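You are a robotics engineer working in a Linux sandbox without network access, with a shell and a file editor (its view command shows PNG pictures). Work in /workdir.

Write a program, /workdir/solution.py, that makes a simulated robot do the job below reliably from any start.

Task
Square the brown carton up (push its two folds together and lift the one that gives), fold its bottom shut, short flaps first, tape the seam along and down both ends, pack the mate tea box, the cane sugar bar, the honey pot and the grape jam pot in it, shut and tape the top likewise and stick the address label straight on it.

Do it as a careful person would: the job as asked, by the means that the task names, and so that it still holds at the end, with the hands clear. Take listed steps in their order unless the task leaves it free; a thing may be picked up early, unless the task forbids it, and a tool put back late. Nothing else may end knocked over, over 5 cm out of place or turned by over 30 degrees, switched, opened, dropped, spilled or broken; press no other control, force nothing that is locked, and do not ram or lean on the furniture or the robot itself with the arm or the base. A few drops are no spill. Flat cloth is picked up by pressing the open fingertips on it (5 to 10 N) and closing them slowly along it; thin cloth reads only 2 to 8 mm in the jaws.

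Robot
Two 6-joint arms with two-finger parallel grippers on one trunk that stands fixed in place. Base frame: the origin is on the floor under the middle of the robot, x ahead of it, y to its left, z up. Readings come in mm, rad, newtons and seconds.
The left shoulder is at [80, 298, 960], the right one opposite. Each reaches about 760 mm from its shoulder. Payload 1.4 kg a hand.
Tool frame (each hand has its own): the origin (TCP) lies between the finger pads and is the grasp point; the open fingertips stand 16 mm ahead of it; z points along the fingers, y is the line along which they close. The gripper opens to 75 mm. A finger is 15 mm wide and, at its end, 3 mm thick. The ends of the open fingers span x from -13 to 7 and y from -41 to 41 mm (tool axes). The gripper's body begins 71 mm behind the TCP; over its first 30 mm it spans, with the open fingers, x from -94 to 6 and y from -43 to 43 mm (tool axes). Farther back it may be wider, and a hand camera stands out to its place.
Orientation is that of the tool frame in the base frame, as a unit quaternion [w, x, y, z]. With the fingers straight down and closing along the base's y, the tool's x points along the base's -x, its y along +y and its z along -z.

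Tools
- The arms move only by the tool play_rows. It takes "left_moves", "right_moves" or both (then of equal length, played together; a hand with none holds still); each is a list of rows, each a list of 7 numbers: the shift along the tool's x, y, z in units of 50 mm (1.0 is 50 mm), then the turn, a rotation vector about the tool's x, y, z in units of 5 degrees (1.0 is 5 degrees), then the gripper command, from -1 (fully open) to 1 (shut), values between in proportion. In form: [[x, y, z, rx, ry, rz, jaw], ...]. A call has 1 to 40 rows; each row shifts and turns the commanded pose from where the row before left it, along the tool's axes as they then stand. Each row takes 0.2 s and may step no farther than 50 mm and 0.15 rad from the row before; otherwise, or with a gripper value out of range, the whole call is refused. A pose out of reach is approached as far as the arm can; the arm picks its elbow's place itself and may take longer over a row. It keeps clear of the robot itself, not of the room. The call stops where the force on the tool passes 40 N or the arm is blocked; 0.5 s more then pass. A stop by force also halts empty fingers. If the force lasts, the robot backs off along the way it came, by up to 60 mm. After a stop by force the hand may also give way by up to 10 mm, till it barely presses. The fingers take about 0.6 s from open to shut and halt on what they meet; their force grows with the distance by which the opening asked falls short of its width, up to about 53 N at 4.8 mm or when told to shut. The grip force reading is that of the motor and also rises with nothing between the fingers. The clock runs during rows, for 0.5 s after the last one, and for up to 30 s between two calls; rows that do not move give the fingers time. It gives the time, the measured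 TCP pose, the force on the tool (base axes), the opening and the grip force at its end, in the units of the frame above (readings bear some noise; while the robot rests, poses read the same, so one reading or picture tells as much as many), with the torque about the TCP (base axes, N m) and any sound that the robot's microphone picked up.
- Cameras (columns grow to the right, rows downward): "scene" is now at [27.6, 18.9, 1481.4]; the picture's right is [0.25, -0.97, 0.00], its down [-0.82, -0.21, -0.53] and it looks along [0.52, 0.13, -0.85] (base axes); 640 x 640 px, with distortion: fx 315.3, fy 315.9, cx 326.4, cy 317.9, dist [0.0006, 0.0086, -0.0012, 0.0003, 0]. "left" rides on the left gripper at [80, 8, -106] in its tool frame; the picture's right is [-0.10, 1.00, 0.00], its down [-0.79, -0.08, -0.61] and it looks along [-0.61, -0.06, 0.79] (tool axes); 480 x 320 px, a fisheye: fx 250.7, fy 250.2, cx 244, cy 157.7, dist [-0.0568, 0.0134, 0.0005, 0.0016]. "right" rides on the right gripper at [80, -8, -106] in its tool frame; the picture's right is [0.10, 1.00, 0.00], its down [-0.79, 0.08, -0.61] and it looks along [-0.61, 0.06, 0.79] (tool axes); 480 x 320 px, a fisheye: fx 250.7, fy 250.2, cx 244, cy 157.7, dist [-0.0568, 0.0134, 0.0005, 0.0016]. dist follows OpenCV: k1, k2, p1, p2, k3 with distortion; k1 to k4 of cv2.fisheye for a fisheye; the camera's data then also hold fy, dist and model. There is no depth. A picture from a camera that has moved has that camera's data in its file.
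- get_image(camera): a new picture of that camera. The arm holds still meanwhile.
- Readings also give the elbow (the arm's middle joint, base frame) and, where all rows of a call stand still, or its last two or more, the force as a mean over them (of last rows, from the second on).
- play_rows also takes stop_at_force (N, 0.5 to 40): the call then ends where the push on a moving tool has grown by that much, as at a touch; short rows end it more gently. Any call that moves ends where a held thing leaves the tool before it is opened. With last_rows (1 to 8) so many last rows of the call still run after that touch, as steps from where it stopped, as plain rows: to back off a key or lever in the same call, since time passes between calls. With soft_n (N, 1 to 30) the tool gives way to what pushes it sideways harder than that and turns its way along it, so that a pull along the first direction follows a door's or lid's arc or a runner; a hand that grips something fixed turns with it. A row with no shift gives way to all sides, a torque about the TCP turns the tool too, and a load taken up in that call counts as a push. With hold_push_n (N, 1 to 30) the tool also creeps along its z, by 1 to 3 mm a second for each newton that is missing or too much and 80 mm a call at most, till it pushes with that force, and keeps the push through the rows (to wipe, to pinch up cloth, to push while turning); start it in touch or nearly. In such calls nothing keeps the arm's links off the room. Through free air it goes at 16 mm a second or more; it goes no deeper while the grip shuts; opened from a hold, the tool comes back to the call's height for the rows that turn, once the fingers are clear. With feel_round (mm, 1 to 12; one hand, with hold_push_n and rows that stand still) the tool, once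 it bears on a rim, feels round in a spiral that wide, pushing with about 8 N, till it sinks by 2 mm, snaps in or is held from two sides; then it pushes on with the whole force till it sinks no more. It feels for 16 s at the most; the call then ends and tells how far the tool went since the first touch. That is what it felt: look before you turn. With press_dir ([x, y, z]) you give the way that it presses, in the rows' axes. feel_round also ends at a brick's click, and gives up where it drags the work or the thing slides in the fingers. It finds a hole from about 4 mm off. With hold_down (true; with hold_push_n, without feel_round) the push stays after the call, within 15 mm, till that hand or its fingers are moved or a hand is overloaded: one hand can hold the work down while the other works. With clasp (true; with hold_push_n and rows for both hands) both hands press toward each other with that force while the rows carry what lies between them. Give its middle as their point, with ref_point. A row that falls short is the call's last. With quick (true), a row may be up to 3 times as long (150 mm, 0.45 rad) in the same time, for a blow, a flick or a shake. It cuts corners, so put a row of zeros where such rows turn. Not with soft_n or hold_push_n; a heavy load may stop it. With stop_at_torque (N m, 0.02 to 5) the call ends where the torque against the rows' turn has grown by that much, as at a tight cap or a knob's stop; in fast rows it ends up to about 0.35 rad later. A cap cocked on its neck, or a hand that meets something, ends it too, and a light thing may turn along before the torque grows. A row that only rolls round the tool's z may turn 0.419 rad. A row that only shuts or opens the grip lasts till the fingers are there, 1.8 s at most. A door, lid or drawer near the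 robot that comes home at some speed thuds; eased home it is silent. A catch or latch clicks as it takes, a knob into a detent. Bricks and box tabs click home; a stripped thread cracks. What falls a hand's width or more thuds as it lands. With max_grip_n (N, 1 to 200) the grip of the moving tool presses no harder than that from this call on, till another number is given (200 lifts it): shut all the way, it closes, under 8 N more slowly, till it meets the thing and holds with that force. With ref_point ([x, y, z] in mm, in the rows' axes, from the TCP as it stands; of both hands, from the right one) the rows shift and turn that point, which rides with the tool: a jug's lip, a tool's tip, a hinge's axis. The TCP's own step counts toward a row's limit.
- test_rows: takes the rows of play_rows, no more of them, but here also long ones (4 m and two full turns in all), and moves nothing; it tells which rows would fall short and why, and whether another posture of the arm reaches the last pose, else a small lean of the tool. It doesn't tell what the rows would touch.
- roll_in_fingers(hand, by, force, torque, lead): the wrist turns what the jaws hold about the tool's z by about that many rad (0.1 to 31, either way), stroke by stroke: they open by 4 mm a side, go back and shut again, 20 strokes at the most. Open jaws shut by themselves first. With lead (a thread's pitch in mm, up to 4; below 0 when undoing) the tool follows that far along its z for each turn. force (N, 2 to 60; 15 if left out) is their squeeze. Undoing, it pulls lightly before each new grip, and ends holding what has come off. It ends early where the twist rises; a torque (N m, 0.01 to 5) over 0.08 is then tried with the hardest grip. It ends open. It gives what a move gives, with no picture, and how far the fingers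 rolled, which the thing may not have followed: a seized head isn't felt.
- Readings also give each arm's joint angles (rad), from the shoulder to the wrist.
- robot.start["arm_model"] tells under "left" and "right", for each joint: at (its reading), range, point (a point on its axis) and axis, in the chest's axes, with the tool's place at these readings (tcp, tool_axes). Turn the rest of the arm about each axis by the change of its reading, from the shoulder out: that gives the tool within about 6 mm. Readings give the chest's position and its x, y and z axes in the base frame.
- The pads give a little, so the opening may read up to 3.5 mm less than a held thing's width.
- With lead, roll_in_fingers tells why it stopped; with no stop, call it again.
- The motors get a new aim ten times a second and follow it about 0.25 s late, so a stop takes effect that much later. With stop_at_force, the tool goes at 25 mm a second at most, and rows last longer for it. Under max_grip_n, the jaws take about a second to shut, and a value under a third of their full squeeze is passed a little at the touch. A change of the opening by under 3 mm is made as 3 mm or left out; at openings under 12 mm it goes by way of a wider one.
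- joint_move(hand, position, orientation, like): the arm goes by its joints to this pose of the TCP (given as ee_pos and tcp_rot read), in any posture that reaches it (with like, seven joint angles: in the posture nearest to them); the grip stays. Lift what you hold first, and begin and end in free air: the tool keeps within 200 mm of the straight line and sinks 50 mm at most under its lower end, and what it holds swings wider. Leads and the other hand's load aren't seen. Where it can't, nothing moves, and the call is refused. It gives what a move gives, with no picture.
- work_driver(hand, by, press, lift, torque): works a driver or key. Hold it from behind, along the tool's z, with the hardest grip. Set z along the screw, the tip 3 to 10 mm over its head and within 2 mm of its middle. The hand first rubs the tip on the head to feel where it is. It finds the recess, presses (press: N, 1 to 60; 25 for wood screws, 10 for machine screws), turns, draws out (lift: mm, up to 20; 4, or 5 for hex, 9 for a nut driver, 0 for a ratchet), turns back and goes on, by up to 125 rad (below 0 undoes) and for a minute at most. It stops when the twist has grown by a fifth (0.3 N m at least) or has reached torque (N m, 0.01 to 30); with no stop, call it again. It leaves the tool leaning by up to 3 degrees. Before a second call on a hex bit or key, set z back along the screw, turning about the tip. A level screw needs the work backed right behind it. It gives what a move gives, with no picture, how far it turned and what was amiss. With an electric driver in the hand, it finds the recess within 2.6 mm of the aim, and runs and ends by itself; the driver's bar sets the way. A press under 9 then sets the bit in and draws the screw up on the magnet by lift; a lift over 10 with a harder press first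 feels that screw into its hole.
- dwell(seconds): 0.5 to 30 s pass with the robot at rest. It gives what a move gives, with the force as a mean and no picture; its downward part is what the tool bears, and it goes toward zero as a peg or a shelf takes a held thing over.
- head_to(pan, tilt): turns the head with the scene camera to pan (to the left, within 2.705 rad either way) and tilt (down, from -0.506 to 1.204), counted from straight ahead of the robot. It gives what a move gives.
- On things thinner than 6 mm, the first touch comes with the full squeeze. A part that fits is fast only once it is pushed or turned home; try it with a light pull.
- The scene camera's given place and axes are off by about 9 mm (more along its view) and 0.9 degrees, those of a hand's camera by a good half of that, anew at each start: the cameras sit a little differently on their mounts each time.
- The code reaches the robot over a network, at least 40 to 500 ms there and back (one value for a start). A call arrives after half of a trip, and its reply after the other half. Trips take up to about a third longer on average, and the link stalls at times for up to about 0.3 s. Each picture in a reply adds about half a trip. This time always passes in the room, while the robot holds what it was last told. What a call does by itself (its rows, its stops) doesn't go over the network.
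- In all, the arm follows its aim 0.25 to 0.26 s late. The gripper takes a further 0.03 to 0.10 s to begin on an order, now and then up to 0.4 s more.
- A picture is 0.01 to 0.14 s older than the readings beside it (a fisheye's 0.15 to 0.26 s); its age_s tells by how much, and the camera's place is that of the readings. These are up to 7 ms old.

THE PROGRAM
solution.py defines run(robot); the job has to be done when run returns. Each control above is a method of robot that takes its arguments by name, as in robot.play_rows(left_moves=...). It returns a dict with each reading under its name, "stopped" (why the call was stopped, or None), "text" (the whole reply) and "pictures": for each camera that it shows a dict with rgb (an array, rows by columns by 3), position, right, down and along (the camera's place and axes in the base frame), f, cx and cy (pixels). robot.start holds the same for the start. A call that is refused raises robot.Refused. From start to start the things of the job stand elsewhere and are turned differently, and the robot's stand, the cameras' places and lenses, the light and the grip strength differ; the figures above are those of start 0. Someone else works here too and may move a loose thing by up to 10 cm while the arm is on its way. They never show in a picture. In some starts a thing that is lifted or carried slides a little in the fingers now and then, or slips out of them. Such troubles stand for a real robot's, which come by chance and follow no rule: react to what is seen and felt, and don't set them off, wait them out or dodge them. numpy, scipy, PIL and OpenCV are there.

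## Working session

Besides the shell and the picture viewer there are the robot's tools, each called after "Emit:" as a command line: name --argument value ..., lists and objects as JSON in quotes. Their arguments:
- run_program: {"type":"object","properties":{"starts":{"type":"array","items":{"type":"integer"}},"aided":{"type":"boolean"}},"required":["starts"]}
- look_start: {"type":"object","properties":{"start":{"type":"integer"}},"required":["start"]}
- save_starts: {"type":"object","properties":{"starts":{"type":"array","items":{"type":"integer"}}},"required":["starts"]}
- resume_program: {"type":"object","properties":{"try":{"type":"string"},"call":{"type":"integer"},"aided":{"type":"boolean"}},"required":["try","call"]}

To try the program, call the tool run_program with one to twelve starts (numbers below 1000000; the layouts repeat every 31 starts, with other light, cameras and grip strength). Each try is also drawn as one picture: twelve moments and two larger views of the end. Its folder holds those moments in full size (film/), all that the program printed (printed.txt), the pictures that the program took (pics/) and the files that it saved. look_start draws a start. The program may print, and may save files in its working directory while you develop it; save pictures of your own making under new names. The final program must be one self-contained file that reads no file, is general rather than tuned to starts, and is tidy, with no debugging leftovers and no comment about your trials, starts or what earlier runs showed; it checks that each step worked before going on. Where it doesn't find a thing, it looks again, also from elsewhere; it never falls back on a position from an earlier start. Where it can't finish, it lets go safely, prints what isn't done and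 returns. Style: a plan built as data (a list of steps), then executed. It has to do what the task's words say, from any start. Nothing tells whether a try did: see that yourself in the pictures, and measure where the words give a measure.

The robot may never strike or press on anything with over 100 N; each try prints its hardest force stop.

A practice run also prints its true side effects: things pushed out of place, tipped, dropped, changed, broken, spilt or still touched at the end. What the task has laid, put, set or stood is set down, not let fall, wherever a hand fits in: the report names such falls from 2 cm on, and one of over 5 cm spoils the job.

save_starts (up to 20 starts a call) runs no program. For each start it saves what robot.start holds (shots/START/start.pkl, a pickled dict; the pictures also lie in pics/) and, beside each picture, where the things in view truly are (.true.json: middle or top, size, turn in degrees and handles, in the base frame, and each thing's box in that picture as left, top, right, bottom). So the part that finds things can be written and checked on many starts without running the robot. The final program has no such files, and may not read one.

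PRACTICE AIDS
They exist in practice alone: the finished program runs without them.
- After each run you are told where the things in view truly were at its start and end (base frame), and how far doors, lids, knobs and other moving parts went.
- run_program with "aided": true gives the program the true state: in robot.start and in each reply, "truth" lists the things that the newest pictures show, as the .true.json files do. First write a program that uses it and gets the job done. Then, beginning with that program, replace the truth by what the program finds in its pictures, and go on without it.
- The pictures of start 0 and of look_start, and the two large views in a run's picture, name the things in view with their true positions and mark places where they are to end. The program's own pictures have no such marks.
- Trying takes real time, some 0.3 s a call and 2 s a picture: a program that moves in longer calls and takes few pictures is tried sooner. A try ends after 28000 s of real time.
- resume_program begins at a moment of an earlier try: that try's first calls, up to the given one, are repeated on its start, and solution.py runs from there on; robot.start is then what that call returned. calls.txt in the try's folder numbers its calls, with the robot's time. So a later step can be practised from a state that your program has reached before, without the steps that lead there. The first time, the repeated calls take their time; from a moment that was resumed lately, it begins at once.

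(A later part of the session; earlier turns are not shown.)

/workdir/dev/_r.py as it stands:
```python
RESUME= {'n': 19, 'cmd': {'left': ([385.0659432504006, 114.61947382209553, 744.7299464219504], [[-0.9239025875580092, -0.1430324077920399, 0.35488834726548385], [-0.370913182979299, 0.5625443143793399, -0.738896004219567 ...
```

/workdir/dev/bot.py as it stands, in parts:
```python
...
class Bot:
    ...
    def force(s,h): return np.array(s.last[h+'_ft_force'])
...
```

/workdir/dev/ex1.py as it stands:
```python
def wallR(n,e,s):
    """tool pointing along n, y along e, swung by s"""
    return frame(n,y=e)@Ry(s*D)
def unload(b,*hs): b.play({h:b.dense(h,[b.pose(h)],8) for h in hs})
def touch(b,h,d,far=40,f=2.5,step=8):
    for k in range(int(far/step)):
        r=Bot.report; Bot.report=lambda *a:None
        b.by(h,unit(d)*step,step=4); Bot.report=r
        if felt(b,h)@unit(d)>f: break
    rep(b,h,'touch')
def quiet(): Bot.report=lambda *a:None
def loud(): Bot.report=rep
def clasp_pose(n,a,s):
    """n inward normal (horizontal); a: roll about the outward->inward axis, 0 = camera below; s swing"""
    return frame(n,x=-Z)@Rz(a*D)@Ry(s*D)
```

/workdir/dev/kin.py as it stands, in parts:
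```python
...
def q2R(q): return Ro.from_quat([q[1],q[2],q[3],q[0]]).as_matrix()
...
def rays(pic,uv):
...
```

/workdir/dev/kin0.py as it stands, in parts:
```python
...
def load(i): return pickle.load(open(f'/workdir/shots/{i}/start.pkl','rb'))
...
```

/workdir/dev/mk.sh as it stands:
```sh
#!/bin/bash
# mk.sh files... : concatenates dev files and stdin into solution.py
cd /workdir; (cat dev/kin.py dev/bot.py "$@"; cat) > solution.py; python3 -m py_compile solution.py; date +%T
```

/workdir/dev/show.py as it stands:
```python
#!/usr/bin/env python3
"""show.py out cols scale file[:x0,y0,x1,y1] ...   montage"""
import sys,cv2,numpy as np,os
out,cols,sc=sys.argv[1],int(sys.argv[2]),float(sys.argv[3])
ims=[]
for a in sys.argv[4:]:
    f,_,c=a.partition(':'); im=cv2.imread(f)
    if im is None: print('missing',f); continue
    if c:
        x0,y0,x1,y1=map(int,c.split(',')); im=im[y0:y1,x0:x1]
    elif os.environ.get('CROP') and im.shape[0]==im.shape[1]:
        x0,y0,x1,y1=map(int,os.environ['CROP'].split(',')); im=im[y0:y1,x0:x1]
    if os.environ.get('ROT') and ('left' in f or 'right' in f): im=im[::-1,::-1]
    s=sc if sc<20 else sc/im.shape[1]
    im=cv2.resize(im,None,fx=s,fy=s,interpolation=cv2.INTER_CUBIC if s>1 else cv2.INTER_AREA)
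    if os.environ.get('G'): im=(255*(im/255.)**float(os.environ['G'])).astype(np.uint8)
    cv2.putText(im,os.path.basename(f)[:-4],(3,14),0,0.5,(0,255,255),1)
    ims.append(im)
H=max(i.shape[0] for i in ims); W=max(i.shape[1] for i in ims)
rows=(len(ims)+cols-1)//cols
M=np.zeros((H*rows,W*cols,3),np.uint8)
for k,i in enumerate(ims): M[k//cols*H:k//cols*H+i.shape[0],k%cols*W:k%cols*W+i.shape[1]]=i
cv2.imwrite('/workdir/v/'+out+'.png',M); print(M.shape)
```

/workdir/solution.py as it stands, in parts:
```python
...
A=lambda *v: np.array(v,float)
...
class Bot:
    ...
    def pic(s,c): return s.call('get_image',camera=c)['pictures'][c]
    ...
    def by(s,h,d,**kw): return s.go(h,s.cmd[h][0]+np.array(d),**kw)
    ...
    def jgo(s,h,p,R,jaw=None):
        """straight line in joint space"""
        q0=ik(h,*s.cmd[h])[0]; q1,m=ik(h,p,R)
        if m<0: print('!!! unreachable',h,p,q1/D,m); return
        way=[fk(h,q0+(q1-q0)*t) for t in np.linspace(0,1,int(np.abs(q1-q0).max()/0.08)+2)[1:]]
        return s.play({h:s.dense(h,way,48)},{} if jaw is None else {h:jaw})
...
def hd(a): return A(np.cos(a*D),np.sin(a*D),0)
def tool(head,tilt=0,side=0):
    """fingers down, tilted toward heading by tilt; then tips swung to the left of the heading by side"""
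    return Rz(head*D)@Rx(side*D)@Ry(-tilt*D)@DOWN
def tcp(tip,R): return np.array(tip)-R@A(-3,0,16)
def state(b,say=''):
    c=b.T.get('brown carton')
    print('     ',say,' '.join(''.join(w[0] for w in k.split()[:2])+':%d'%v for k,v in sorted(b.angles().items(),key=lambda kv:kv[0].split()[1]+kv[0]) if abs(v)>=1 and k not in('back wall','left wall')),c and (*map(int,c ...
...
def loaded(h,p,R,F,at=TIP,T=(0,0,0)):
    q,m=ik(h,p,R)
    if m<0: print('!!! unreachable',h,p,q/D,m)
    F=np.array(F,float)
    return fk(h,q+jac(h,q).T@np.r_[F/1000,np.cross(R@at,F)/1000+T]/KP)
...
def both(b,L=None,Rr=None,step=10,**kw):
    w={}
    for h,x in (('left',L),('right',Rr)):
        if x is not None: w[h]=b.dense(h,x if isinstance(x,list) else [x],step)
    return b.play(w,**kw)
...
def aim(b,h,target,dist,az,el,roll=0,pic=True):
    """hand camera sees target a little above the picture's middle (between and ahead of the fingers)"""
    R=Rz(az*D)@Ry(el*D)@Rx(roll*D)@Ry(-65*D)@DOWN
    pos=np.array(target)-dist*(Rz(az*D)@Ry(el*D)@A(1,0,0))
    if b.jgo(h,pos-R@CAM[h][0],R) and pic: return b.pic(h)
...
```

```bash
cd /workdir; dev/mk.sh dev/_r.py dev/ex1.py <<'EOF'
def main(b):
    yaw=-79; u=hd(yaw); v=hd(yaw+90); P=A(427,-5,825)
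    b.by('left',-u*50+Z*30); b.by('right',u*40)
    def poses(P,yaw,a,s,half):
        u=hd(yaw); Rl=clasp_pose(u,a,s); Rr=tool(yaw+90-max(0,yaw+79),25,50-max(0,yaw+79)/2)
        return (P-u*half,Rl),(P+u*half,Rr)
    s0=(P,yaw,90,10)
    L,R_=poses(*s0,140)
    b.jgo('left',tcp(*L),L[1],jaw=-0.7); b.jgo('right',tcp(*R_),R_[1],jaw=1); b.pic('scene'); state(b)
    L,R_=poses(*s0,103)
    both(b,(tcp(*L),L[1]),(tcp(*R_),R_[1]),step=5); state(b)
    def way(items,f=7):
        Ls,Rs=[],[]
        for P,yaw,a,s in items:
            L,R_=poses(P,yaw,a,s,113); u=hd(yaw)
            Ls.append(loaded('left',tcp(*L),L[1],u*f+Z*.6)); Rs.append(loaded('right',tcp(*R_),R_[1],-u*f+Z*.6))
        both(b,Ls,Rs,step=30); state(b)
    def lerp(x,y,n): return [tuple(p+(q-p)*k/n for p,q in zip(x,y)) for k in range(1,n+1)]
    way([s0]*3)
    s1=(P+Z*80,yaw,90,10); way(lerp(s0,s1,8)); b.pic('scene')
    s2=(P+Z*80+A(10,-20,0),-70,45,10); way(lerp(s1,s2,10)); b.pic('scene')
    s3=(P+Z*80+A(20,-50,0),-45,0,10); way(lerp(s2,s3,10)); b.pic('scene'); b.pic('left')
    s4=(P+Z*37+A(20,-50,0),-45,0,10); way(lerp(s3,s4,8))
    L,R_=poses(*s4,150); both(b,(tcp(*L),L[1]),(tcp(*R_),R_[1]),step=8); b.pic('scene'); state(b)
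EOF
dev/fake.py; python3 - <<'EOF'
exec(open('/workdir/solution.py').read())
for a,s in((0,10),(90,10)): R=clasp_pose(A(0,-1,0),a,s); print(a,s,'cam side',R[:,0].round(2).tolist(),'dir',R[:,2].round(2).tolist())
EOF
```

```text
05:20:11
!!! unreachable left [397.4 148.4 825. ] [  -2.9   68.9  149.1 -127.9  -66.1   90. ] -0.6978134857488405 | #22  r tip [
!!! unreachable left 111 123 [401.8 116.7 820.5] [ -12.7   66.5  150.4 -126.4  -51.6   75.4] -0.6713010064270672 | #27  l tip [
!!! unreachable left [402.5 121.9 825. ] [  -9.1   67.9  147.6 -125.6  -59.9   90. ] -0.6569092663171723 | #28  l tip [
!!! unreachable left [402.5 121.9 825. ] [  -9.1   67.9  147.6 -125.6  -59.9   90. ] -0.6569092663171723 | #28  l tip [
!!! unreachable left [402.5 121.9 825. ] [  -9.1   67.9  147.6 -125.6  -59.9   90. ] -0.6569092663171723 | #28  l tip [
!!! unreachable left 0 3 [393.  107.8 830.4] [ -10.6   67.6  147.2 -126.3  -62.8   90.1] -0.6689578324308265 | #28  l tip [
!!! unreachable left [402.5 121.9 835. ] [  -9.1   65.1  149.2 -124.3  -59.9   90. ] -0.6346925475314233 | #29  l tip [
!!! unreachable left [402.5 121.9 845. ] [  -9.1   62.1  150.7 -122.9  -59.9   90. ] -0.6092365335721637 | #29  l tip [
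!!! unreachable left [402.5 121.9 855. ] [  -9.1   59.1  152.1 -121.2  -59.9   90. ] -0.5803539763286472 | #29  l tip [
!!! unreachable left [402.5 121.9 865. ] [  -9.1   55.9  153.4 -119.3  -59.9   90. ] -0.5478716250454967 | #29  l tip [
!!! unreachable left [402.5 121.9 875. ] [  -9.1   52.6  154.6 -117.3  -59.9   90. ] -0.5116408960542602 | #29  l tip [
dry run: 24 unreachable
0 10 cam side [0.0, 0.17, -0.98] dir [0.0, -0.98, -0.17]
90 10 cam side [0.98, 0.17, -0.0] dir [0.17, -0.98, -0.0]
```

```bash
cd /workdir; python3 - <<'EOF'
exec(open('dev/kin.py').read())
L=pickle.load(open('runs/017_start5/log.pkl','rb'))['log']
e=L[1]; pic=e['r']['pictures']['left']; p=np.array(e['last']['left_ee_pos']); R=q2R(e['last']['left_tcp_rot'])
o=R.T@(pic['position']-p); print('cam',o, (R.T@pic['along']).round(2).tolist())
def back(x,y,ax,val):
    uv=[479-x*.6,319-y*.6]; d=R.T@rays(pic,uv)[0]; return (o+d*(val-o[ax])/d[ax]).round()
for n,(x,y) in dict(tip=(290,322),neartop=(203,125),fartop=(275,115),nearmid=(250,225),farmid=(284,220)).items(): print('L inner',n,back(x,y,1,37.5))
for n,(x,y) in dict(tip=(515,305),neartop=(600,117),fartop=(500,70),nearmid=(562,200),farmid=(503,200)).items(): print('R inner',n,back(x,y,1,-37.5))
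for n,(x,y) in dict(a=(120,117),b=(152,187),c=(215,250),d=(252,280),e=(660,125),f=(640,175),g=(560,255),h=(400,97),i=(580,20)).items(): print('outer',n,back(x,y,0,5),back(x,y,0,-15))
EOF
ROT=1 G=0.5 dev/show.py a 2 760 runs/021_start5/pics/032_right.png:240,110,480,320 runs/012_start17/pics/016_left.png:110,100,350,310
```

```text
cam [  78.9    7.8 -106.1] [-0.61, -0.06, 0.79]
L inner tip [ 1. 38. 23.]
L inner neartop [ 12.  38. -68.]
L inner fartop [-53.  38. -31.]
L inner nearmid [  4.  38. -32.]
L inner farmid [-31.  38.   2.]
R inner tip [ 14. -38.   1.]
R inner neartop [ 19. -38. -71.]
R inner fartop [-37. -38. -53.]
R inner nearmid [ 16. -38. -46.]
R inner farmid [-15. -38. -17.]
outer a [  5.  60. -71.] [-15.  74. -62.]
outer b [  5.  59. -50.] [-15.  73. -35.]
outer c [  5.  50. -25.] [-15.  61.  -3.]
outer d [  5.  43. -10.] [-15.  52.  16.]
outer e [  5. -69. -62.] [-15. -89. -50.]
outer f [  5. -69. -45.] [-15. -90. -28.]
outer g [  5. -53. -11.] [-15. -69.  15.]
outer h [  5.  -1. -66.] [-15.  -3. -55.]
outer i [  5. -37. -86.] [-15. -49. -80.]
(665, 1520, 3)
```

View /workdir/v/a.png

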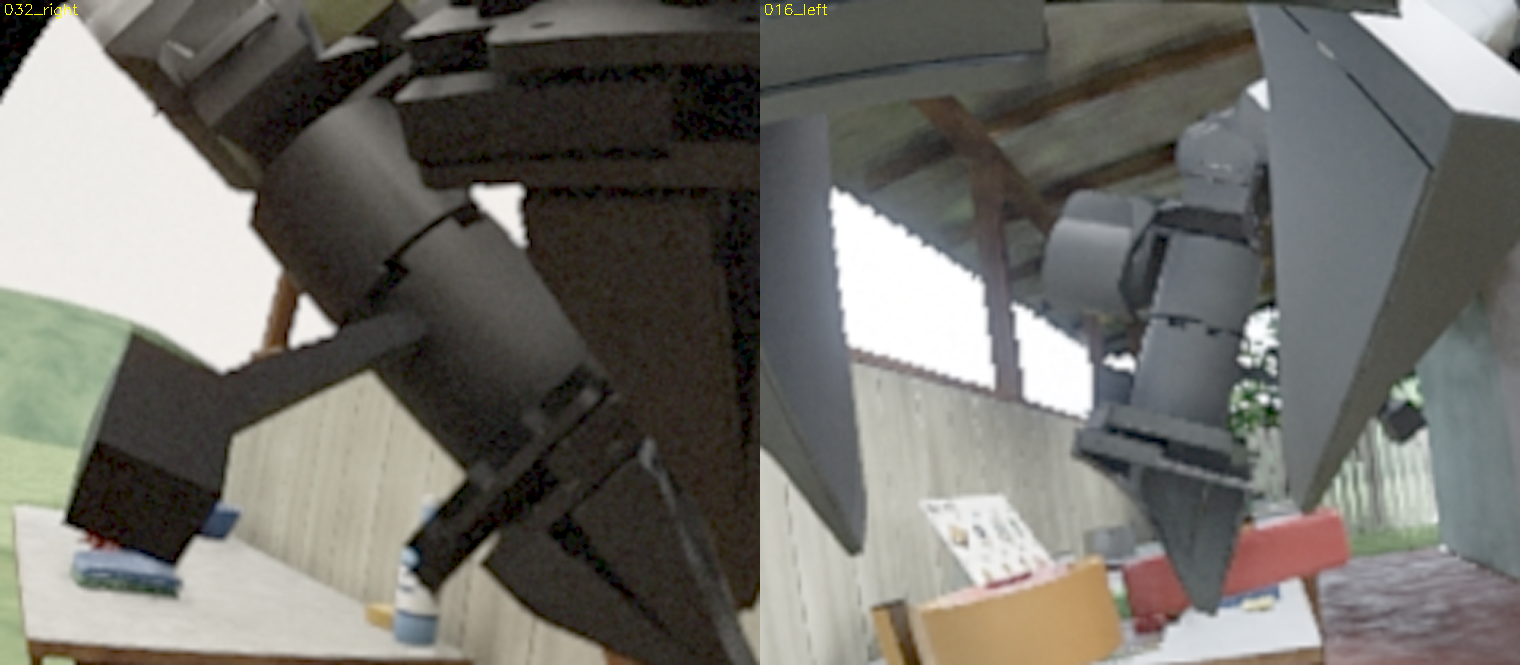

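```bash
mkdir -p /workdir/src; cd /workdir; cat > src/10_geometry.py <<'EOF'
import cv2
import numpy as np
from scipy.spatial.transform import Rotation

# ---------------------------------------------------------------- geometry
# Lengths are in mm and forces in N. Joint angles are in rad, all other angles in degrees.

DEG = np.pi / 180
X, Y, Z = np.eye(3)


def vec(*parts):
    return np.array(parts, float)


def unit(v):
    v = np.asarray(v, float)
    return v / np.linalg.norm(v, axis=-1, keepdims=True)


def norm(v):
    return np.linalg.norm(v, axis=-1)


def wrap(angle, period=360):
    return (angle + period / 2) % period - period / 2


def heading(angle):
    return vec(np.cos(angle * DEG), np.sin(angle * DEG), 0)


def bearing(v):
    return np.arctan2(v[1], v[0]) / DEG


def spin(axis, angle):
    """Rotation matrices about the x, y or z axis (0, 1, 2), for one angle or an array of them."""
    angle = np.asarray(angle, float) * DEG
    i, j = (axis + 1) % 3, (axis + 2) % 3
    m = np.zeros(angle.shape + (3, 3))
    m[..., axis, axis] = 1
    m[..., i, i] = m[..., j, j] = np.cos(angle)
    m[..., j, i] = np.sin(angle)
    m[..., i, j] = -np.sin(angle)
    return m


def rot_x(angle):
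    return spin(0, angle)


def rot_y(angle):
    return spin(1, angle)


def rot_z(angle):
    return spin(2, angle)


def from_rotvec(w):
    return Rotation.from_rotvec(w).as_matrix()


def to_rotvec(m):
    return Rotation.from_matrix(m).as_rotvec()


def grid(*ranges):
    """All combinations of the values, as one flat array for each range."""
    return [a.ravel() for a in np.meshgrid(*[np.asarray(r, float) for r in ranges], indexing="ij")]


def pointing(head, tilt=0, lean=0, roll=0):
    """Fingers down, tips swung toward the heading by tilt and to its left by lean, then rolled."""
    return rot_z(head) @ rot_x(lean) @ rot_y(180 - np.asarray(tilt)) @ rot_z(roll)


class Box:
    """An obstacle. The fingertips may touch one that is marked as work."""

    def __init__(self, centre, size, axes=np.eye(3), work=False):
        self.centre, self.half = np.asarray(centre, float), np.asarray(size, float) / 2
        self.axes, self.work = axes, work

    def distance(self, points):
        d = np.abs((points - self.centre) @ self.axes) - self.half
        return norm(np.maximum(d, 0)) + np.minimum(d.max(-1), 0)


class Balls:
    """An obstacle made of spheres."""

    work = False

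    def __init__(self, centres, radii):
        self.centres, self.radii = centres, radii

    def distance(self, points):
        square = (points ** 2).sum(-1)[..., None] + (self.centres ** 2).sum(-1) - 2 * points @ self.centres.T
        return (np.sqrt(np.maximum(square, 0)) - self.radii).min(-1)


EOF
cat > src/20_arm.py <<'EOF'
# ---------------------------------------------------------------- arm model

HANDS = ("left", "right")
SIDE = {"left": 1, "right": -1}
OTHER = {"left": "right", "right": "left"}
UPPER_ARM, FOREARM, FOREARM_BEND, WRIST_LINK = 264.0, np.hypot(245, 60), np.arctan2(60, 245), 74.0
WRIST_TO_TCP = vec(44, 0, 166.3)
JOINT_LOW = vec(-2.58, -1.535, 0.035, -1.535, -1.535, -2.059)
JOINT_HIGH = vec(2.58, 2.059, 3.054, 1.535, 1.535, 2.059)
STIFFNESS = vec(80, 80, 80, 10, 10, 10)
FRICTION = vec(0.5, 0.8, 0.8, 0.1, 0.08, 0.08)
TIP = vec(-3, 0, 16)
FULL_OPENING = 75.0
TRUNK = [Box((25, 0, 820), (180, 720, 160)), Box((0, 0, 1200), (90, 80, 700))]

FINGER_BALLS = np.array([(x, y, z, r) for xs, y, z, r in (
    ((-9, 3), 2, 12, 3.5), ((-17, -8, 1), 4, -4, 6), ((-27, -15, -2), 7, -25, 9), ((-40, -22, -7), 13, -52, 14))
    for x in xs], float)
PALM_BALLS = np.array([(x, y, -82, 14) for x in (-80, -55, -30, -8) for y in (-32, 0, 32)] + [
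    (-44, 0, -110, 30), (-44, 0, -140, 30), (-44, 0, -170, 32), (10, 0, -130, 12), (45, 0, -125, 12),
    (88, 0, -114, 33)], float)
TIP_BALLS = 10


def arm_base(hand):
    return vec(60, 300 * SIDE[hand], 960)


def links(hand, q):
    """Shoulder, elbow, wrist and wrist centre, and the frames after joints 1, 4, 5 and 6."""
    q = np.asarray(q, float) / DEG
    base = rot_z(q[..., 0])
    shoulder = arm_base(hand) + base @ vec(20, 0, 0)
    elbow = shoulder + base @ rot_y(q[..., 1]) @ vec(0, 0, UPPER_ARM)
    fore = base @ rot_y(q[..., 1] + q[..., 2] - 90)
    wrist = elbow + fore @ vec(245, 0, 60)
    pitched = fore @ rot_y(q[..., 3])
    centre = wrist + pitched @ vec(WRIST_LINK, 0, 0)
    yawed = pitched @ rot_z(q[..., 4])
    return (shoulder, elbow, wrist, centre), (base, pitched, yawed, yawed @ rot_x(q[..., 5]) @ rot_y(90))


def forward(hand, q):
    points, frames = links(hand, q)
    return points[3] + frames[3] @ WRIST_TO_TCP, frames[3]


def inverse(hand, point, axes, at=TIP):
    """Joint angles that bring the tool's point `at` to a pose, and their margin to the limits (degrees)."""
    c = point - axes @ (WRIST_TO_TCP + at) - arm_base(hand)
    q0 = np.arctan2(c[..., 1], c[..., 0])
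    m = rot_z(-q0 / DEG) @ axes @ rot_y(-90)
    q4 = np.arcsin(np.clip(m[..., 1, 0], -1, 1))
    pitch = np.arctan2(-m[..., 2, 0], m[..., 0, 0])
    rest = rot_z(-q4 / DEG) @ rot_y(-pitch / DEG) @ m
    q5 = np.arctan2(rest[..., 2, 1], rest[..., 1, 1])
    out = np.hypot(c[..., 0], c[..., 1]) - 20 - WRIST_LINK * np.cos(pitch)
    up = c[..., 2] + WRIST_LINK * np.sin(pitch)
    span = np.hypot(out, up)
    bend = np.arccos(np.clip((span ** 2 - UPPER_ARM ** 2 - FOREARM ** 2) / (2 * UPPER_ARM * FOREARM), -1, 1))
    q1 = np.arctan2(out, up) - np.arctan2(FOREARM * np.sin(bend), UPPER_ARM + FOREARM * np.cos(bend))
    q2 = bend + FOREARM_BEND
    q = np.stack([q0, q1, q2, pitch - q1 - q2 + np.pi / 2, q4, q5], -1)
    return q, np.minimum(joint_margin(q), (UPPER_ARM + FOREARM - 4 - span) * 0.6)


def joint_margin(q):
    return np.minimum(q - JOINT_LOW, JOINT_HIGH - q).min(-1) / DEG


def jacobian(hand, q, point):
    """Speed (m/rad) of a point that rides with the tool, above the tool's rate of turn."""
    (shoulder, elbow, wrist, centre), (base, pitched, yawed, _) = links(hand, q)
    origins = np.array([arm_base(hand), shoulder, elbow, wrist, centre, centre])
    axes = np.array([Z, base[:, 1], base[:, 1], base[:, 1], pitched[:, 2], yawed[:, 0]])
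    return np.vstack([np.cross(axes, point - origins).T / 1000, axes.T])


def loaded(hand, q, force, at=TIP):
    """The joint command under which the soft arm stands at q and pushes with this force."""
    point, axes = forward(hand, q)
    return q + jacobian(hand, q, point + axes @ at)[:3].T @ force / STIFFNESS


def body(hand, q, opening, extra=None):
    """Centres and radii of spheres that fill the fingers, the hand, what it holds and the arm."""
    fingers = np.repeat(FINGER_BALLS, 2, axis=0)
    fingers[:, 1] = (fingers[:, 1] + opening / 2) * np.tile([1, -1], len(FINGER_BALLS))
    tool = np.vstack([fingers, PALM_BALLS] + ([] if extra is None else [extra]))
    (shoulder, elbow, wrist, centre), (_, pitched, _, axes) = links(hand, q)
    riding = centre[..., None, :] + (tool[:, :3] + WRIST_TO_TCP) @ np.swapaxes(axes, -1, -2)
    arm = [centre + 58 * pitched[..., 2], wrist] + [wrist + (elbow - wrist) * t for t in (0.25, 0.5, 0.75, 1)]
    arm += [elbow + (shoulder - elbow) * t for t in (0.25, 0.5)]
    return np.concatenate([riding, np.stack(arm, -2)], -2), np.r_[tool[:, 3], 33, 38, 40, 42, 45, 50, 50, 50]


def clearance(hand, q, opening, obstacles, extra=None):
    centres, radii = body(hand, q, opening, extra)
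    least = np.full(centres.shape[:-2], 200.0)
    for obstacle in obstacles:
        gap = obstacle.distance(centres) - radii
        least = np.minimum(least, gap[..., TIP_BALLS if obstacle.work else 0:].min(-1))
    for part in TRUNK:
        least = np.minimum(least, (part.distance(centres) - radii)[..., :-2].min(-1))
    return least


def strain(margin, gap, roomy=22):
    """How poor a posture is: 0 with ample room, 1 with little, over 20 out of reach or in collision."""
    return (np.maximum(0, 1 - margin / 14) ** 2 * 2 + 40 * (margin < 2.5) + 10 * np.maximum(0, -margin)
            + np.maximum(0, 1 - gap / roomy) ** 2 * 3 + 20 * (gap < 0))


def best_path(hand, stations, opening=0, at=TIP, extra=None, stride=35, roomy=22):
    """The easiest joint path through stations of (points, attitudes to choose from, obstacles, dislike).

    Returns the postures, the choice made at each station and the strain of the worst one."""
    layers = []
    for point, axes, obstacles, dislike in stations:
        q, margin = inverse(hand, point, axes.reshape(-1, 3, 3), at)
        keep = np.flatnonzero(margin >= min(2.5, margin.max()))
        cost = strain(margin[keep], clearance(hand, q[keep], opening, obstacles, extra), roomy)
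        layers.append((q[keep], keep, cost, cost + (dislike + np.zeros(len(q)))[keep]))
    total, back = layers[0][3], []
    for (before, *_), (q, _, _, cost) in zip(layers, layers[1:]):
        jump = np.abs(q[:, None] - before[None]).max(-1) / DEG / stride
        through = total + jump ** 2 + 30 * (jump > 1)
        back.append(through.argmin(1))
        total = through.min(1) + cost
    picks = [int(total.argmin())]
    for step in back[::-1]:
        picks.insert(0, step[picks[0]])
    path = np.array([layer[0][i] for layer, i in zip(layers, picks)])
    worst = max(layer[2][i] for layer, i in zip(layers, picks))
    if len(path) > 1 and np.abs(np.diff(path, axis=0)).max() > stride * DEG:
        worst += 30
    return path, [layer[1][i] for layer, i in zip(layers, picks)], worst


EOF
cat > /tmp/t.py <<'EOF'
import glob
K={}; exec(open('/workdir/dev/kin.py').read(),K)
for f in sorted(glob.glob('/workdir/src/[12]*.py')): exec(open(f).read())
rng=np.random.default_rng(0); Q=rng.uniform(-.2,1.2,(5,6))+vec(0,0,.6,0,0,0)
for q in Q:
    p,R=forward('left',q); p2,R2=K['fk']('left',q); q2,m=inverse('left',p+R@TIP,R)
    print(abs(p-p2).max()<1e-6,abs(R-R2).max()<1e-6,abs(q-q2).max()<1e-6,m, abs(jacobian('left',q,p)[:3]*1000-K['jac']('left',q)[:3]).max()<1e-6)
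print(pointing(0,30,10).round(2),(K['Rx'](10*DEG)@K['Ry'](-30*DEG)@K['DOWN']).round(2))
import time; t=time.time(); clearance('left',rng.uniform(0,1,(1000,6)),10,[Box((400,0,800),(100,100,100))]*15); print(time.time()-t)
EOF
python3 /tmp/t.py
```

```text
True True True -0.5763256382222607 True
True True True 24.40219266424741 True
True True True 30.16906455377908 True
True True True -0.861454086522599 True
True True True 20.73136202237062 True
[[-0.9  0.   0.5]
 [ 0.1  1.   0.1]
 [-0.5  0.2 -0.8]] [[-0.9  0.   0.5]
 [ 0.1  1.   0.1]
 [-0.5  0.2 -0.8]]
0.20286965370178223
```

```bash
cd /workdir; cat > src/30_motion.py <<'EOF'
# ---------------------------------------------------------------- motion


class Trouble(Exception):
    """A step did not work."""


class Arms:
    """Moves the two arms along joint paths and keeps track of what they were last told."""

    def __init__(self, robot):
        self.robot, self.reply = robot, robot.start
        self.aim = {hand: self.pose(hand) for hand in HANDS}
        self.asked = {hand: min(self.opening(hand), FULL_OPENING) for hand in HANDS}
        self.load = {hand: None for hand in HANDS}

    def call(self, name, **arguments):
        reply = getattr(self.robot, name)(**arguments)
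        if "left_ee_pos" in reply:
            self.reply = reply
        return reply

    def pose(self, hand):
        w, x, y, z = self.reply[hand + "_tcp_rot"]
        return np.array(self.reply[hand + "_ee_pos"], float), Rotation.from_quat([x, y, z, w]).as_matrix()

    def tip(self, hand, at=TIP):
        point, axes = self.pose(hand)
        return point + axes @ at

    def opening(self, hand):
        return self.reply[hand + "_gripper_width"]

    def joints(self, hand):
        return inverse(hand, *self.pose(hand), at=0)[0]

    def aimed(self, hand):
        return inverse(hand, *self.aim[hand], at=0)[0]

    def balls(self, hand, q=None):
        q = self.joints(hand) if q is None else q
        return Balls(*body(hand, q, self.opening(hand), self.extra(hand)))

    def extra(self, hand):
        return self.load[hand] and self.load[hand].balls

    def bearing_load(self, hand, q):
        load = self.load[hand]
        return q if load is None else loaded(hand, q, Z * load.weight, load.centre)

    def push(self, hand, at=TIP):
        """The force that the tool puts on its work, from how far the soft joints lag their aim."""
        q = self.joints(hand)
        torque = STIFFNESS * (self.aimed(hand) - self.bearing_load(hand, q))
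        lever = jacobian(hand, q, self.tip(hand, at))[:3].T
        return np.linalg.lstsq(lever / FRICTION[:, None], torque / FRICTION, rcond=None)[0]

    def play(self, paths, pace=30, **options):
        """Plays joint paths of equal length, at most `pace` mm a row. Tells whether they ran to their end."""
        paths = {hand: np.vstack([self.aimed(hand)] + [within_reach(self.bearing_load(hand, q)) for q in
                                                       np.atleast_2d(path)]) for hand, path in paths.items()}
        counts = 1
        for hand, path in paths.items():
            points, axes = forward(hand, path)
            turns = norm(to_rotvec(np.swapaxes(axes[:-1], 1, 2) @ axes[1:]))
            sweep = np.abs(np.diff(path, axis=0)).max(1)
            need = np.maximum(norm(np.diff(points, axis=0)) / pace, np.maximum(turns, sweep) / min(0.1, pace * 0.004))
            counts = np.maximum(counts, np.ceil(need).astype(int))
        poses = {hand: forward(hand, np.vstack([np.linspace(a, b, n + 1)[1:] for a, b, n in
                                                zip(path, path[1:], counts)])) for hand, path in paths.items()}
        for first in range(0, int(counts.sum()), 40):
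            part = {hand: list(zip(points[first:first + 40], axes[first:first + 40]))
                    for hand, (points, axes) in poses.items()}
            reply = self.call("play_rows", **{hand + "_moves": self.rows(hand, part[hand]) for hand in part}, **options)
            if reply["stopped"]:
                for hand in part:
                    self.aim[hand] = self.pose(hand)
                return False
        return True

    def rows(self, hand, poses):
        rows = []
        for point, axes in poses:
            last_point, last_axes = self.aim[hand]
            rows.append([*(last_axes.T @ (point - last_point) / 50).tolist(),
                         *(to_rotvec(last_axes.T @ axes) / (5 * DEG)).tolist(),
                         float(1 - 2 * self.asked[hand] / FULL_OPENING)])
            self.aim[hand] = (point, axes)
        return rows

    def grip(self, hand, opening, **options):
        self.asked[hand] = opening
        self.call("play_rows", **{hand + "_moves": self.rows(hand, [self.aim[hand]] * 3)}, **options)

    def relax(self, *hands):
        self.play({hand: self.joints(hand) for hand in hands}, pace=12)

    def shift(self, hand, by, pace=15):
        """Moves the tool straight from where it is; falls short where the arm's reach ends."""
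        point, axes = self.pose(hand)
        steps = np.linspace(0, 1, int(norm(by) / 20) + 2)[1:, None]
        q, margin = inverse(hand, point + steps * by, np.tile(axes, (len(steps), 1, 1)), at=0)
        return self.play({hand: q}, pace) and margin.min() > 0

    def travel(self, hand, goal, obstacles, opening=None, pace=45):
        """Takes one arm through free air to a posture, round the obstacles and the other arm."""
        if opening is not None:
            self.asked[hand] = opening
        obstacles = obstacles + [self.balls(OTHER[hand])]
        widest = max(self.asked[hand], self.opening(hand))
        if not self.play({hand: route(hand, self.joints(hand), goal, widest, obstacles, self.extra(hand))}, pace):
            raise Trouble(f"the {hand} arm was stopped on its way")


def within_reach(q):
    return np.clip(q, JOINT_LOW + vec(1, 1, 24, 1, 1, 1) * DEG, JOINT_HIGH - DEG)


def route(hand, start, goal, opening, obstacles, extra):
    """The cheapest chain of straight joint moves; the links between candidates are checked only when needed."""
    nodes = [start, goal]
    for end in (start, goal):
        point, axes = forward(hand, end)
        inward = unit((arm_base(hand) - point) * vec(1, 1, 0))
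        for away in (Z, -axes[:, 2], unit(Z + inward), unit(Z - axes[:, 2])):
            for far in (60, 130, 220):
                nodes.append(within_reach(inverse(hand, point + away * far, axes, at=0)[0]))
    random = np.random.default_rng(0)
    between = start + (goal - start) * random.uniform(0, 1, (60, 1))
    nodes += list(within_reach(between + random.normal(vec(0, -0.5, 0, 0, 0, 0), 0.4, (60, 6))))
    nodes = np.array(nodes)
    gaps = clearance(hand, nodes, opening, obstacles, extra)
    usable = gaps > 15
    usable[:2] = True
    nodes, ends = nodes[usable], gaps[:2]
    length = norm((nodes[:, None] - nodes[None]) * vec(450, 450, 350, 200, 200, 120))
    cost, known = length + 30, np.eye(len(nodes), dtype=bool)
    for _ in range(300):
        before = dijkstra(cost, indices=0, return_predecessors=True)[1]
        chain = [1]
        while chain[0]:
            chain.insert(0, before[chain[0]])
        fresh = [(a, b) for a, b in zip(chain, chain[1:]) if not known[a, b]]
        if not fresh:
            break
        for a, b in fresh:
            q = np.linspace(nodes[a], nodes[b], int(length[a, b] / 16) + 3)
            wanted = np.full(len(q), 30.0)
            for end, gap in zip((start, goal), ends):
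                wanted = np.minimum(wanted, gap - 1 + 0.15 * norm(forward(hand, q)[0] - forward(hand, end)[0]))
            lack = np.maximum(0, wanted - clearance(hand, q, opening, obstacles, extra))
            cost[a, b] = cost[b, a] = length[a, b] + 30 + lack.max() ** 2 * 4 + lack.sum() * 3
            known[a, b] = known[b, a] = True
    return nodes[chain[1:]]


EOF
sed -i 's/^from scipy.spatial.transform import Rotation/from scipy.sparse.csgraph import dijkstra\nfrom scipy.spatial.transform import Rotation/' src/10_geometry.py
cat > src/40_things.py <<'EOF'
# ---------------------------------------------------------------- the things of the job

LENGTH, WIDTH, HEIGHT, FLAP, CARD = 224.0, 154.0, 101.0, 75.0, 4.0


class Carton:
    """An opened carton: its middle and axes (x along the long walls, z through the open ends).

    Flap angles count from open (0) to shut (90), for the ends +z and -z and the walls +x, -x, +y and -y."""

    def __init__(self, centre, axes, upper=(0, 0, 0, 0), lower=(0, 0, 0, 0)):
        self.centre, self.axes = np.asarray(centre, float), axes
        self.upper, self.lower = list(upper), list(lower)

    def moved(self, centre, axes):
        return Carton(centre, axes, self.upper, self.lower)

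    def folded(self, upper):
        return Carton(self.centre, self.axes, upper, self.lower)

    def wall(self, index):
        """Middle, outward normal and width of a wall."""
        normal = self.axes[:, index // 2] * (1, -1)[index % 2]
        return self.centre + normal * (LENGTH, WIDTH)[index // 2] / 2, normal, (WIDTH, LENGTH)[index // 2]

    def flap(self, index, angle, end=1):
        """Middle of the hinge, direction from it to the free edge and outward normal of a flap."""
        middle, normal, _ = self.wall(index)
        up, cos, sin = self.axes[:, 2] * end, np.cos(angle * DEG), np.sin(angle * DEG)
        return middle + up * (HEIGHT / 2 - CARD * (index < 2)), up * cos - normal * sin, normal * cos + up * sin

    def boxes(self, work=()):
        """The panels as obstacles. Walls are numbered 0 to 3, upper flaps 4 to 7 and lower flaps 8 to 11."""
        parts = []
        for index in range(4):
            middle, normal, width = self.wall(index)
            parts.append((middle, normal, self.axes[:, 2], width + CARD, HEIGHT))
        for end, angles in ((1, self.upper), (-1, self.lower)):
            for index, angle in enumerate(angles):
                hinge, along, normal = self.flap(index, angle, end)
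                parts.append((hinge + along * FLAP / 2, normal, along, self.wall(index)[2] - 6, FLAP))
        return [Box(middle, (CARD, width, length), np.column_stack([normal, np.cross(along, normal), along]), k in work)
                for k, (middle, normal, along, width, length) in enumerate(parts)]

    def depth(self):
        """How far its lowest point lies under its middle."""
        return max(self.centre[2] - box.centre[2] + np.abs(box.axes[2]) @ box.half for box in self.boxes())


EOF
cat > dev/harness.py <<'EOF'
# ---- dev harness (not in the final program)
import pickle, sys, time
np.set_printoptions(precision=1,suppress=True,linewidth=170)
OUT=open('out.txt','w')
def log(*a): print(*a,file=OUT,flush=True)
class Spy:
    def __init__(s,robot):
        s.r=robot; s.start=robot.start; s.T={}; s.n=0; s.calls=[]; s.arms=None; s.snap=None; s.note(robot.start)
        if 'RESUME' in globals(): s.n=RESUME['n']; s.T=RESUME['T']; s.start=dict(RESUME['reply'])
    def note(s,r):
        for t in r.get('truth',[]): s.T[t['name'].replace('brown carton ','')]=dict(t,n=s.n)
    def __getattr__(s,name):
        def f(**kw):
            r=getattr(s.r,name)(**kw); s.n+=1; s.note(r); a=s.arms
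            last=r if 'left_ee_pos' in r else a.reply
            s.calls.append(dict(n=s.n,name=name,kw=kw if name!='play_rows' else list(kw),T=dict(s.T),pictures=r.get('pictures'),aim=dict(a.aim),asked=dict(a.asked),
                reply={k:v for k,v in last.items() if k not in('text','pictures','truth')},snap=s.snap and s.snap()))
            if r.get('stopped'): log('#%d STOP'%s.n,r['stopped'][:200])
            return r
        return f
    def save(s): pickle.dump(dict(start=s.r.start,log=s.calls),open('log.pkl','wb'))
def angles(T):
    return ' '.join(''.join(w[0] for w in k.split()[:2])+':%d'%round(v['now']) for k,v in sorted(T.items(),key=lambda kv:kv[0].split()[1:2]+[kv[0]]) if 'now' in v and abs(v['now'])>=1 and k not in('back wall','left wall'))
def state(say='',*hands):
    c=SPY.T.get('brown carton'); a=SPY.arms
    log('#%d'%SPY.n,say,angles(SPY.T),c and (*map(int,c['centre']),int(c['yaw']),c['tilt']),*['%s%s F%s'%(h[0],a.tip(h).round().astype(int),a.push(h)) for h in hands])
def pic(c): return SPY.arms.call('get_image',camera=c)['pictures'][c]
def true_carton(T=None):
    """z axis: toward the top flaps, flipped to point up when it stands"""
    T=T or SPY.T; P=lambda n:np.array(T[n]['centre'])
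    c=(P('left wall')+P('right wall'))/2; x=unit(P('right wall')-P('left wall'))
    z=unit(np.array(T['left top flap']['pivot'])-np.array(T['left bottom flap']['pivot']))
    ends=['top','bottom']
    if z[2]<-.7: z=-z; ends=ends[::-1]
    x=unit(x-z*(x@z)); y=np.cross(z,x); names=['right','left']+(['back','front'] if (P('back wall')-c)@y>0 else ['front','back'])
    return Carton(c,np.column_stack([x,y,z]),*[[T['%s %s flap'%(n,e)]['now'] for n in names] for e in ends])
def true_obstacles(skip=()):
    o=[Box((700,0,700),(800,1400,80))]
    for n,t in SPY.T.items():
        if 'size' in t and 'centre' in t and n!='brown carton' and n not in skip: o.append(Box(t['centre'],t['size'],rot_z(t['yaw'])))
    return o
def dev_run(robot,main):
    global SPY
    SPY=Spy(robot); a=Arms(SPY); SPY.arms=a
    if 'RESUME' in globals(): a.aim={h:(np.array(v[0]),np.array(v[1])) for h,v in RESUME['aim'].items()}; a.asked=RESUME['asked']
    try: main(a)
    finally: SPY.save()
def run(robot): dev_run(robot,main)
EOF
cat > dev/res.py <<'EOF'
#!/usr/bin/env python3
"""res.py try call -> python source restoring the commanded state"""
import sys,pickle,glob,numpy as np
t=glob.glob(f'/workdir/runs/{int(sys.argv[1]):03d}_*')[0]; L=pickle.load(open(t+'/log.pkl','rb'))
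e=[x for x in L['log'] if x['n']==int(sys.argv[2])][0]
if 'cmd' in e: e.update(aim=e['cmd'],asked={h:(1-j)*37.5 for h,j in e['jaw'].items()},reply=e['last'])
print('RESUME=',repr(dict(n=e['n'],aim={h:(v[0].tolist(),v[1].tolist()) for h,v in e['aim'].items()},asked={h:float(v) for h,v in e['asked'].items()},reply=e['reply'],T=e['T'],snap=e.get('snap'))))
EOF
cat > dev/mk.sh <<'EOF'
#!/bin/bash
# mk.sh files... : src + harness + files + stdin -> solution.py
cd /workdir; (cat src/*.py dev/harness.py "$@"; cat) > solution.py; python3 -m py_compile solution.py; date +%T
EOF
cat > dev/fake.py <<'EOF'
#!/usr/bin/env python3
"""kinematic dry run of solution.py"""
import sys,pickle,os
os.chdir('/tmp'); G={}; exec(open('/workdir/solution.py').read(),G); globals().update({k:G[k] for k in 'np from_rotvec Rotation DEG inverse'.split()})
class Fake:
    def __init__(s):
        s.start=pickle.load(open('/workdir/shots/%s/start.pkl'%(sys.argv[1] if len(sys.argv)>1 else 5),'rb')); s.r=dict(s.start)
        q=lambda w:Rotation.from_quat([*w[1:],w[0]]).as_matrix()
        s.P={h:(np.array(s.r[h+'_ee_pos']),q(s.r[h+'_tcp_rot'])) for h in('left','right')}
        if 'RESUME' in G: s.P={h:(np.array(v[0]),np.array(v[1])) for h,v in G['RESUME']['aim'].items()}; s.r.update(G['RESUME']['reply'])
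        s.r['stopped']=None; s.r['truth']=[]
    def play_rows(s,**kw):
        for h in s.P:
            for r in kw.get(h+'_moves',[]):
                assert np.linalg.norm(r[:3])<=1 and np.linalg.norm(r[3:6])*5*DEG<=.15,r
                p,R=s.P[h]; s.P[h]=(p+R@np.array(r[:3])*50,R@from_rotvec(np.array(r[3:6])*5*DEG)); s.r[h+'_gripper_width']=(1-r[6])*37.5
            p,R=s.P[h]; s.r[h+'_ee_pos']=p; x=Rotation.from_matrix(R).as_quat(); s.r[h+'_tcp_rot']=[x[3],*x[:3]]
        return dict(s.r)
    def get_image(s,camera): return dict(pictures={camera:None},stopped=None)
    def __getattr__(s,n): return lambda **k: dict(s.r)
try: G['run'](Fake())
finally: print(''.join(l for l in open('/tmp/out.txt') if not l.startswith('#'))[-2500:])
EOF
cat > dev/o.sh <<'EOF'
#!/bin/bash
cd /workdir; P=$(ls -d runs/* | tail -1); cut -c1-${W:-170} $P/out.txt | tail -n ${1:-60}
EOF
chmod +x dev/o.sh
cat > dev/ex_turn.py <<'EOF'
def clasp_plan(carton,pair,roll,spot,head,obstacles,grab=vec(0,0,0),spread=60):
    """carton.axes[:,pair] is the clasp axis; it is turned by roll about it and ends heading head at spot"""
    axis=carton.axes[:,pair]; h0=bearing(axis); swing=wrap(head-h0,180); n=int(max(abs(roll),abs(swing)*1.5)/15+.99)
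    att=lambda t:rot_z(swing*t)@from_rotvec(axis*roll*t*DEG)@carton.axes
    high=740+15+max(carton.moved(carton.centre,att(t)).depth() for t in np.linspace(0,1,n+1))
    end=vec(*spot,740+carton.moved(carton.centre,att(1)).depth())
    up0,up1=vec(*carton.centre[:2],high),vec(*spot,high)
    S=[(carton,30),(carton,0),(carton.moved((carton.centre+up0)/2,carton.axes),0)]+[(carton.moved(up0+(up1-up0)*t,att(t)),0) for t in np.linspace(0,1,n+1)]
    S+=[(carton.moved((up1+end)/2,att(1)),0),(carton.moved(end,att(1)),0),(carton.moved(end,att(1)),30)]
    wall={h:2*pair+int(axis[1]*SIDE[h]<0) for h in HANDS}
    def contact(c,h,gap): m,nrm,_=c.wall(wall[h]); return m+c.axes@grab+nrm*(2+gap),nrm
    obs=[obstacles+c.boxes(work=range(12)) for c,_ in S]
    best=None
    for drv in HANDS:
        piv=OTHER[drv]; sw=np.arange(-35,41,7.5)
        tl,az,ro=grid((15,30,45,58),range(0,360,30),range(0,360,30))
        st=[]
        for (c,gap),o in zip(S,obs):
            p,nrm=contact(c,piv,gap); base=pointing(bearing(-nrm),90)
            st.append((p,base@rot_z(az)@rot_y(tl)@rot_z(ro-az),o,(tl/60)**2*.3))
        qp,_,wp=best_path(piv,st,0)
        for a0 in range(0,360,15):
            p,nrm=contact(carton,drv,0); rel=carton.axes.T@pointing(bearing(-nrm),90)@rot_z(a0)
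            st=[(contact(c,drv,gap)[0],c.axes@rel@rot_y(sw),o,(sw/40)**2*.2) for (c,gap),o in zip(S,obs)]
            if min(inverse(drv,p,R)[1].max() for p,R,_,_ in st)<2.5: continue
            qd,pk,wd=best_path(drv,st,spread)
            if best is None or wd+wp<best[0]: best=wd+wp,drv,{drv:qd,piv:qp},S,a0,sw[pk],wall,(wd,wp)
    return best
def clasp_run(a,plan,carton,obstacles,f=7,spread=60):
    w,drv,Q,S,a0,sw,wall,ws=plan; log('clasp',ws,drv,a0,sw)
    for h in HANDS: a.travel(h,Q[h][0],obstacles+carton.boxes(),spread if h==drv else 0)
    pic('scene'); state('at',*HANDS)
    nrm=lambda k,h:S[k][0].wall(wall[h])[1]
    a.play({h:inverse(h,forward(h,Q[h][1])[0]-nrm(1,h)*9,forward(h,Q[h][1])[1],at=0)[0] for h in HANDS},pace=6); state('touch',*HANDS)
    cmd=lambda ks:{h:[loaded(h,Q[h][k],-nrm(k,h)*f+Z*.6) for k in ks] for h in HANDS}
    a.play(cmd([1]),pace=6); state('clasp',*HANDS)
    a.play(cmd([2,3]),pace=12); state('lift',*HANDS); n=len(S)
    for k in range(4,n-3,3): a.play(cmd(range(k,min(k+3,n-3))),pace=20); state('turn',*HANDS); pic('scene')
    a.play(cmd([n-3,n-2]),pace=10); state('down',*HANDS)
    a.play({h:Q[h][n-2:] for h in HANDS},pace=8); pic('scene'); state('off',*HANDS)
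EOF
dev/res.py 11 19 > dev/_r.py; dev/mk.sh dev/_r.py dev/ex_turn.py <<'EOF'
def main(a):
    u=heading(-79); c=true_carton(); c.axes=rot_z(-79)@rot_x(-90); o=true_obstacles()
    a.shift('left',-u*50+Z*30); a.shift('right',u*40)
    for spot,head in (((450,-50),-40),((450,-20),-60),((430,0),-79)):
        t=time.time(); p=clasp_plan(c,0,-90,spot,head,o,c.axes.T@vec(0,0,15)); log(head,p and p[-1],time.time()-t)
        if p and p[0]<5: break
    clasp_run(a,p,c,o)
EOF
dev/fake.py
```

```text
05:23:39
-40 (np.float64(0.5379575772606936), np.float64(1.4338844441115737)) 0.772953987121582
clasp (np.float64(0.5379575772606936), np.float64(1.4338844441115737)) left 30 [32.5 32.5 17.5 10.  10.  10.  10.  10.  17.5 25.  25.  25.  32.5]
```

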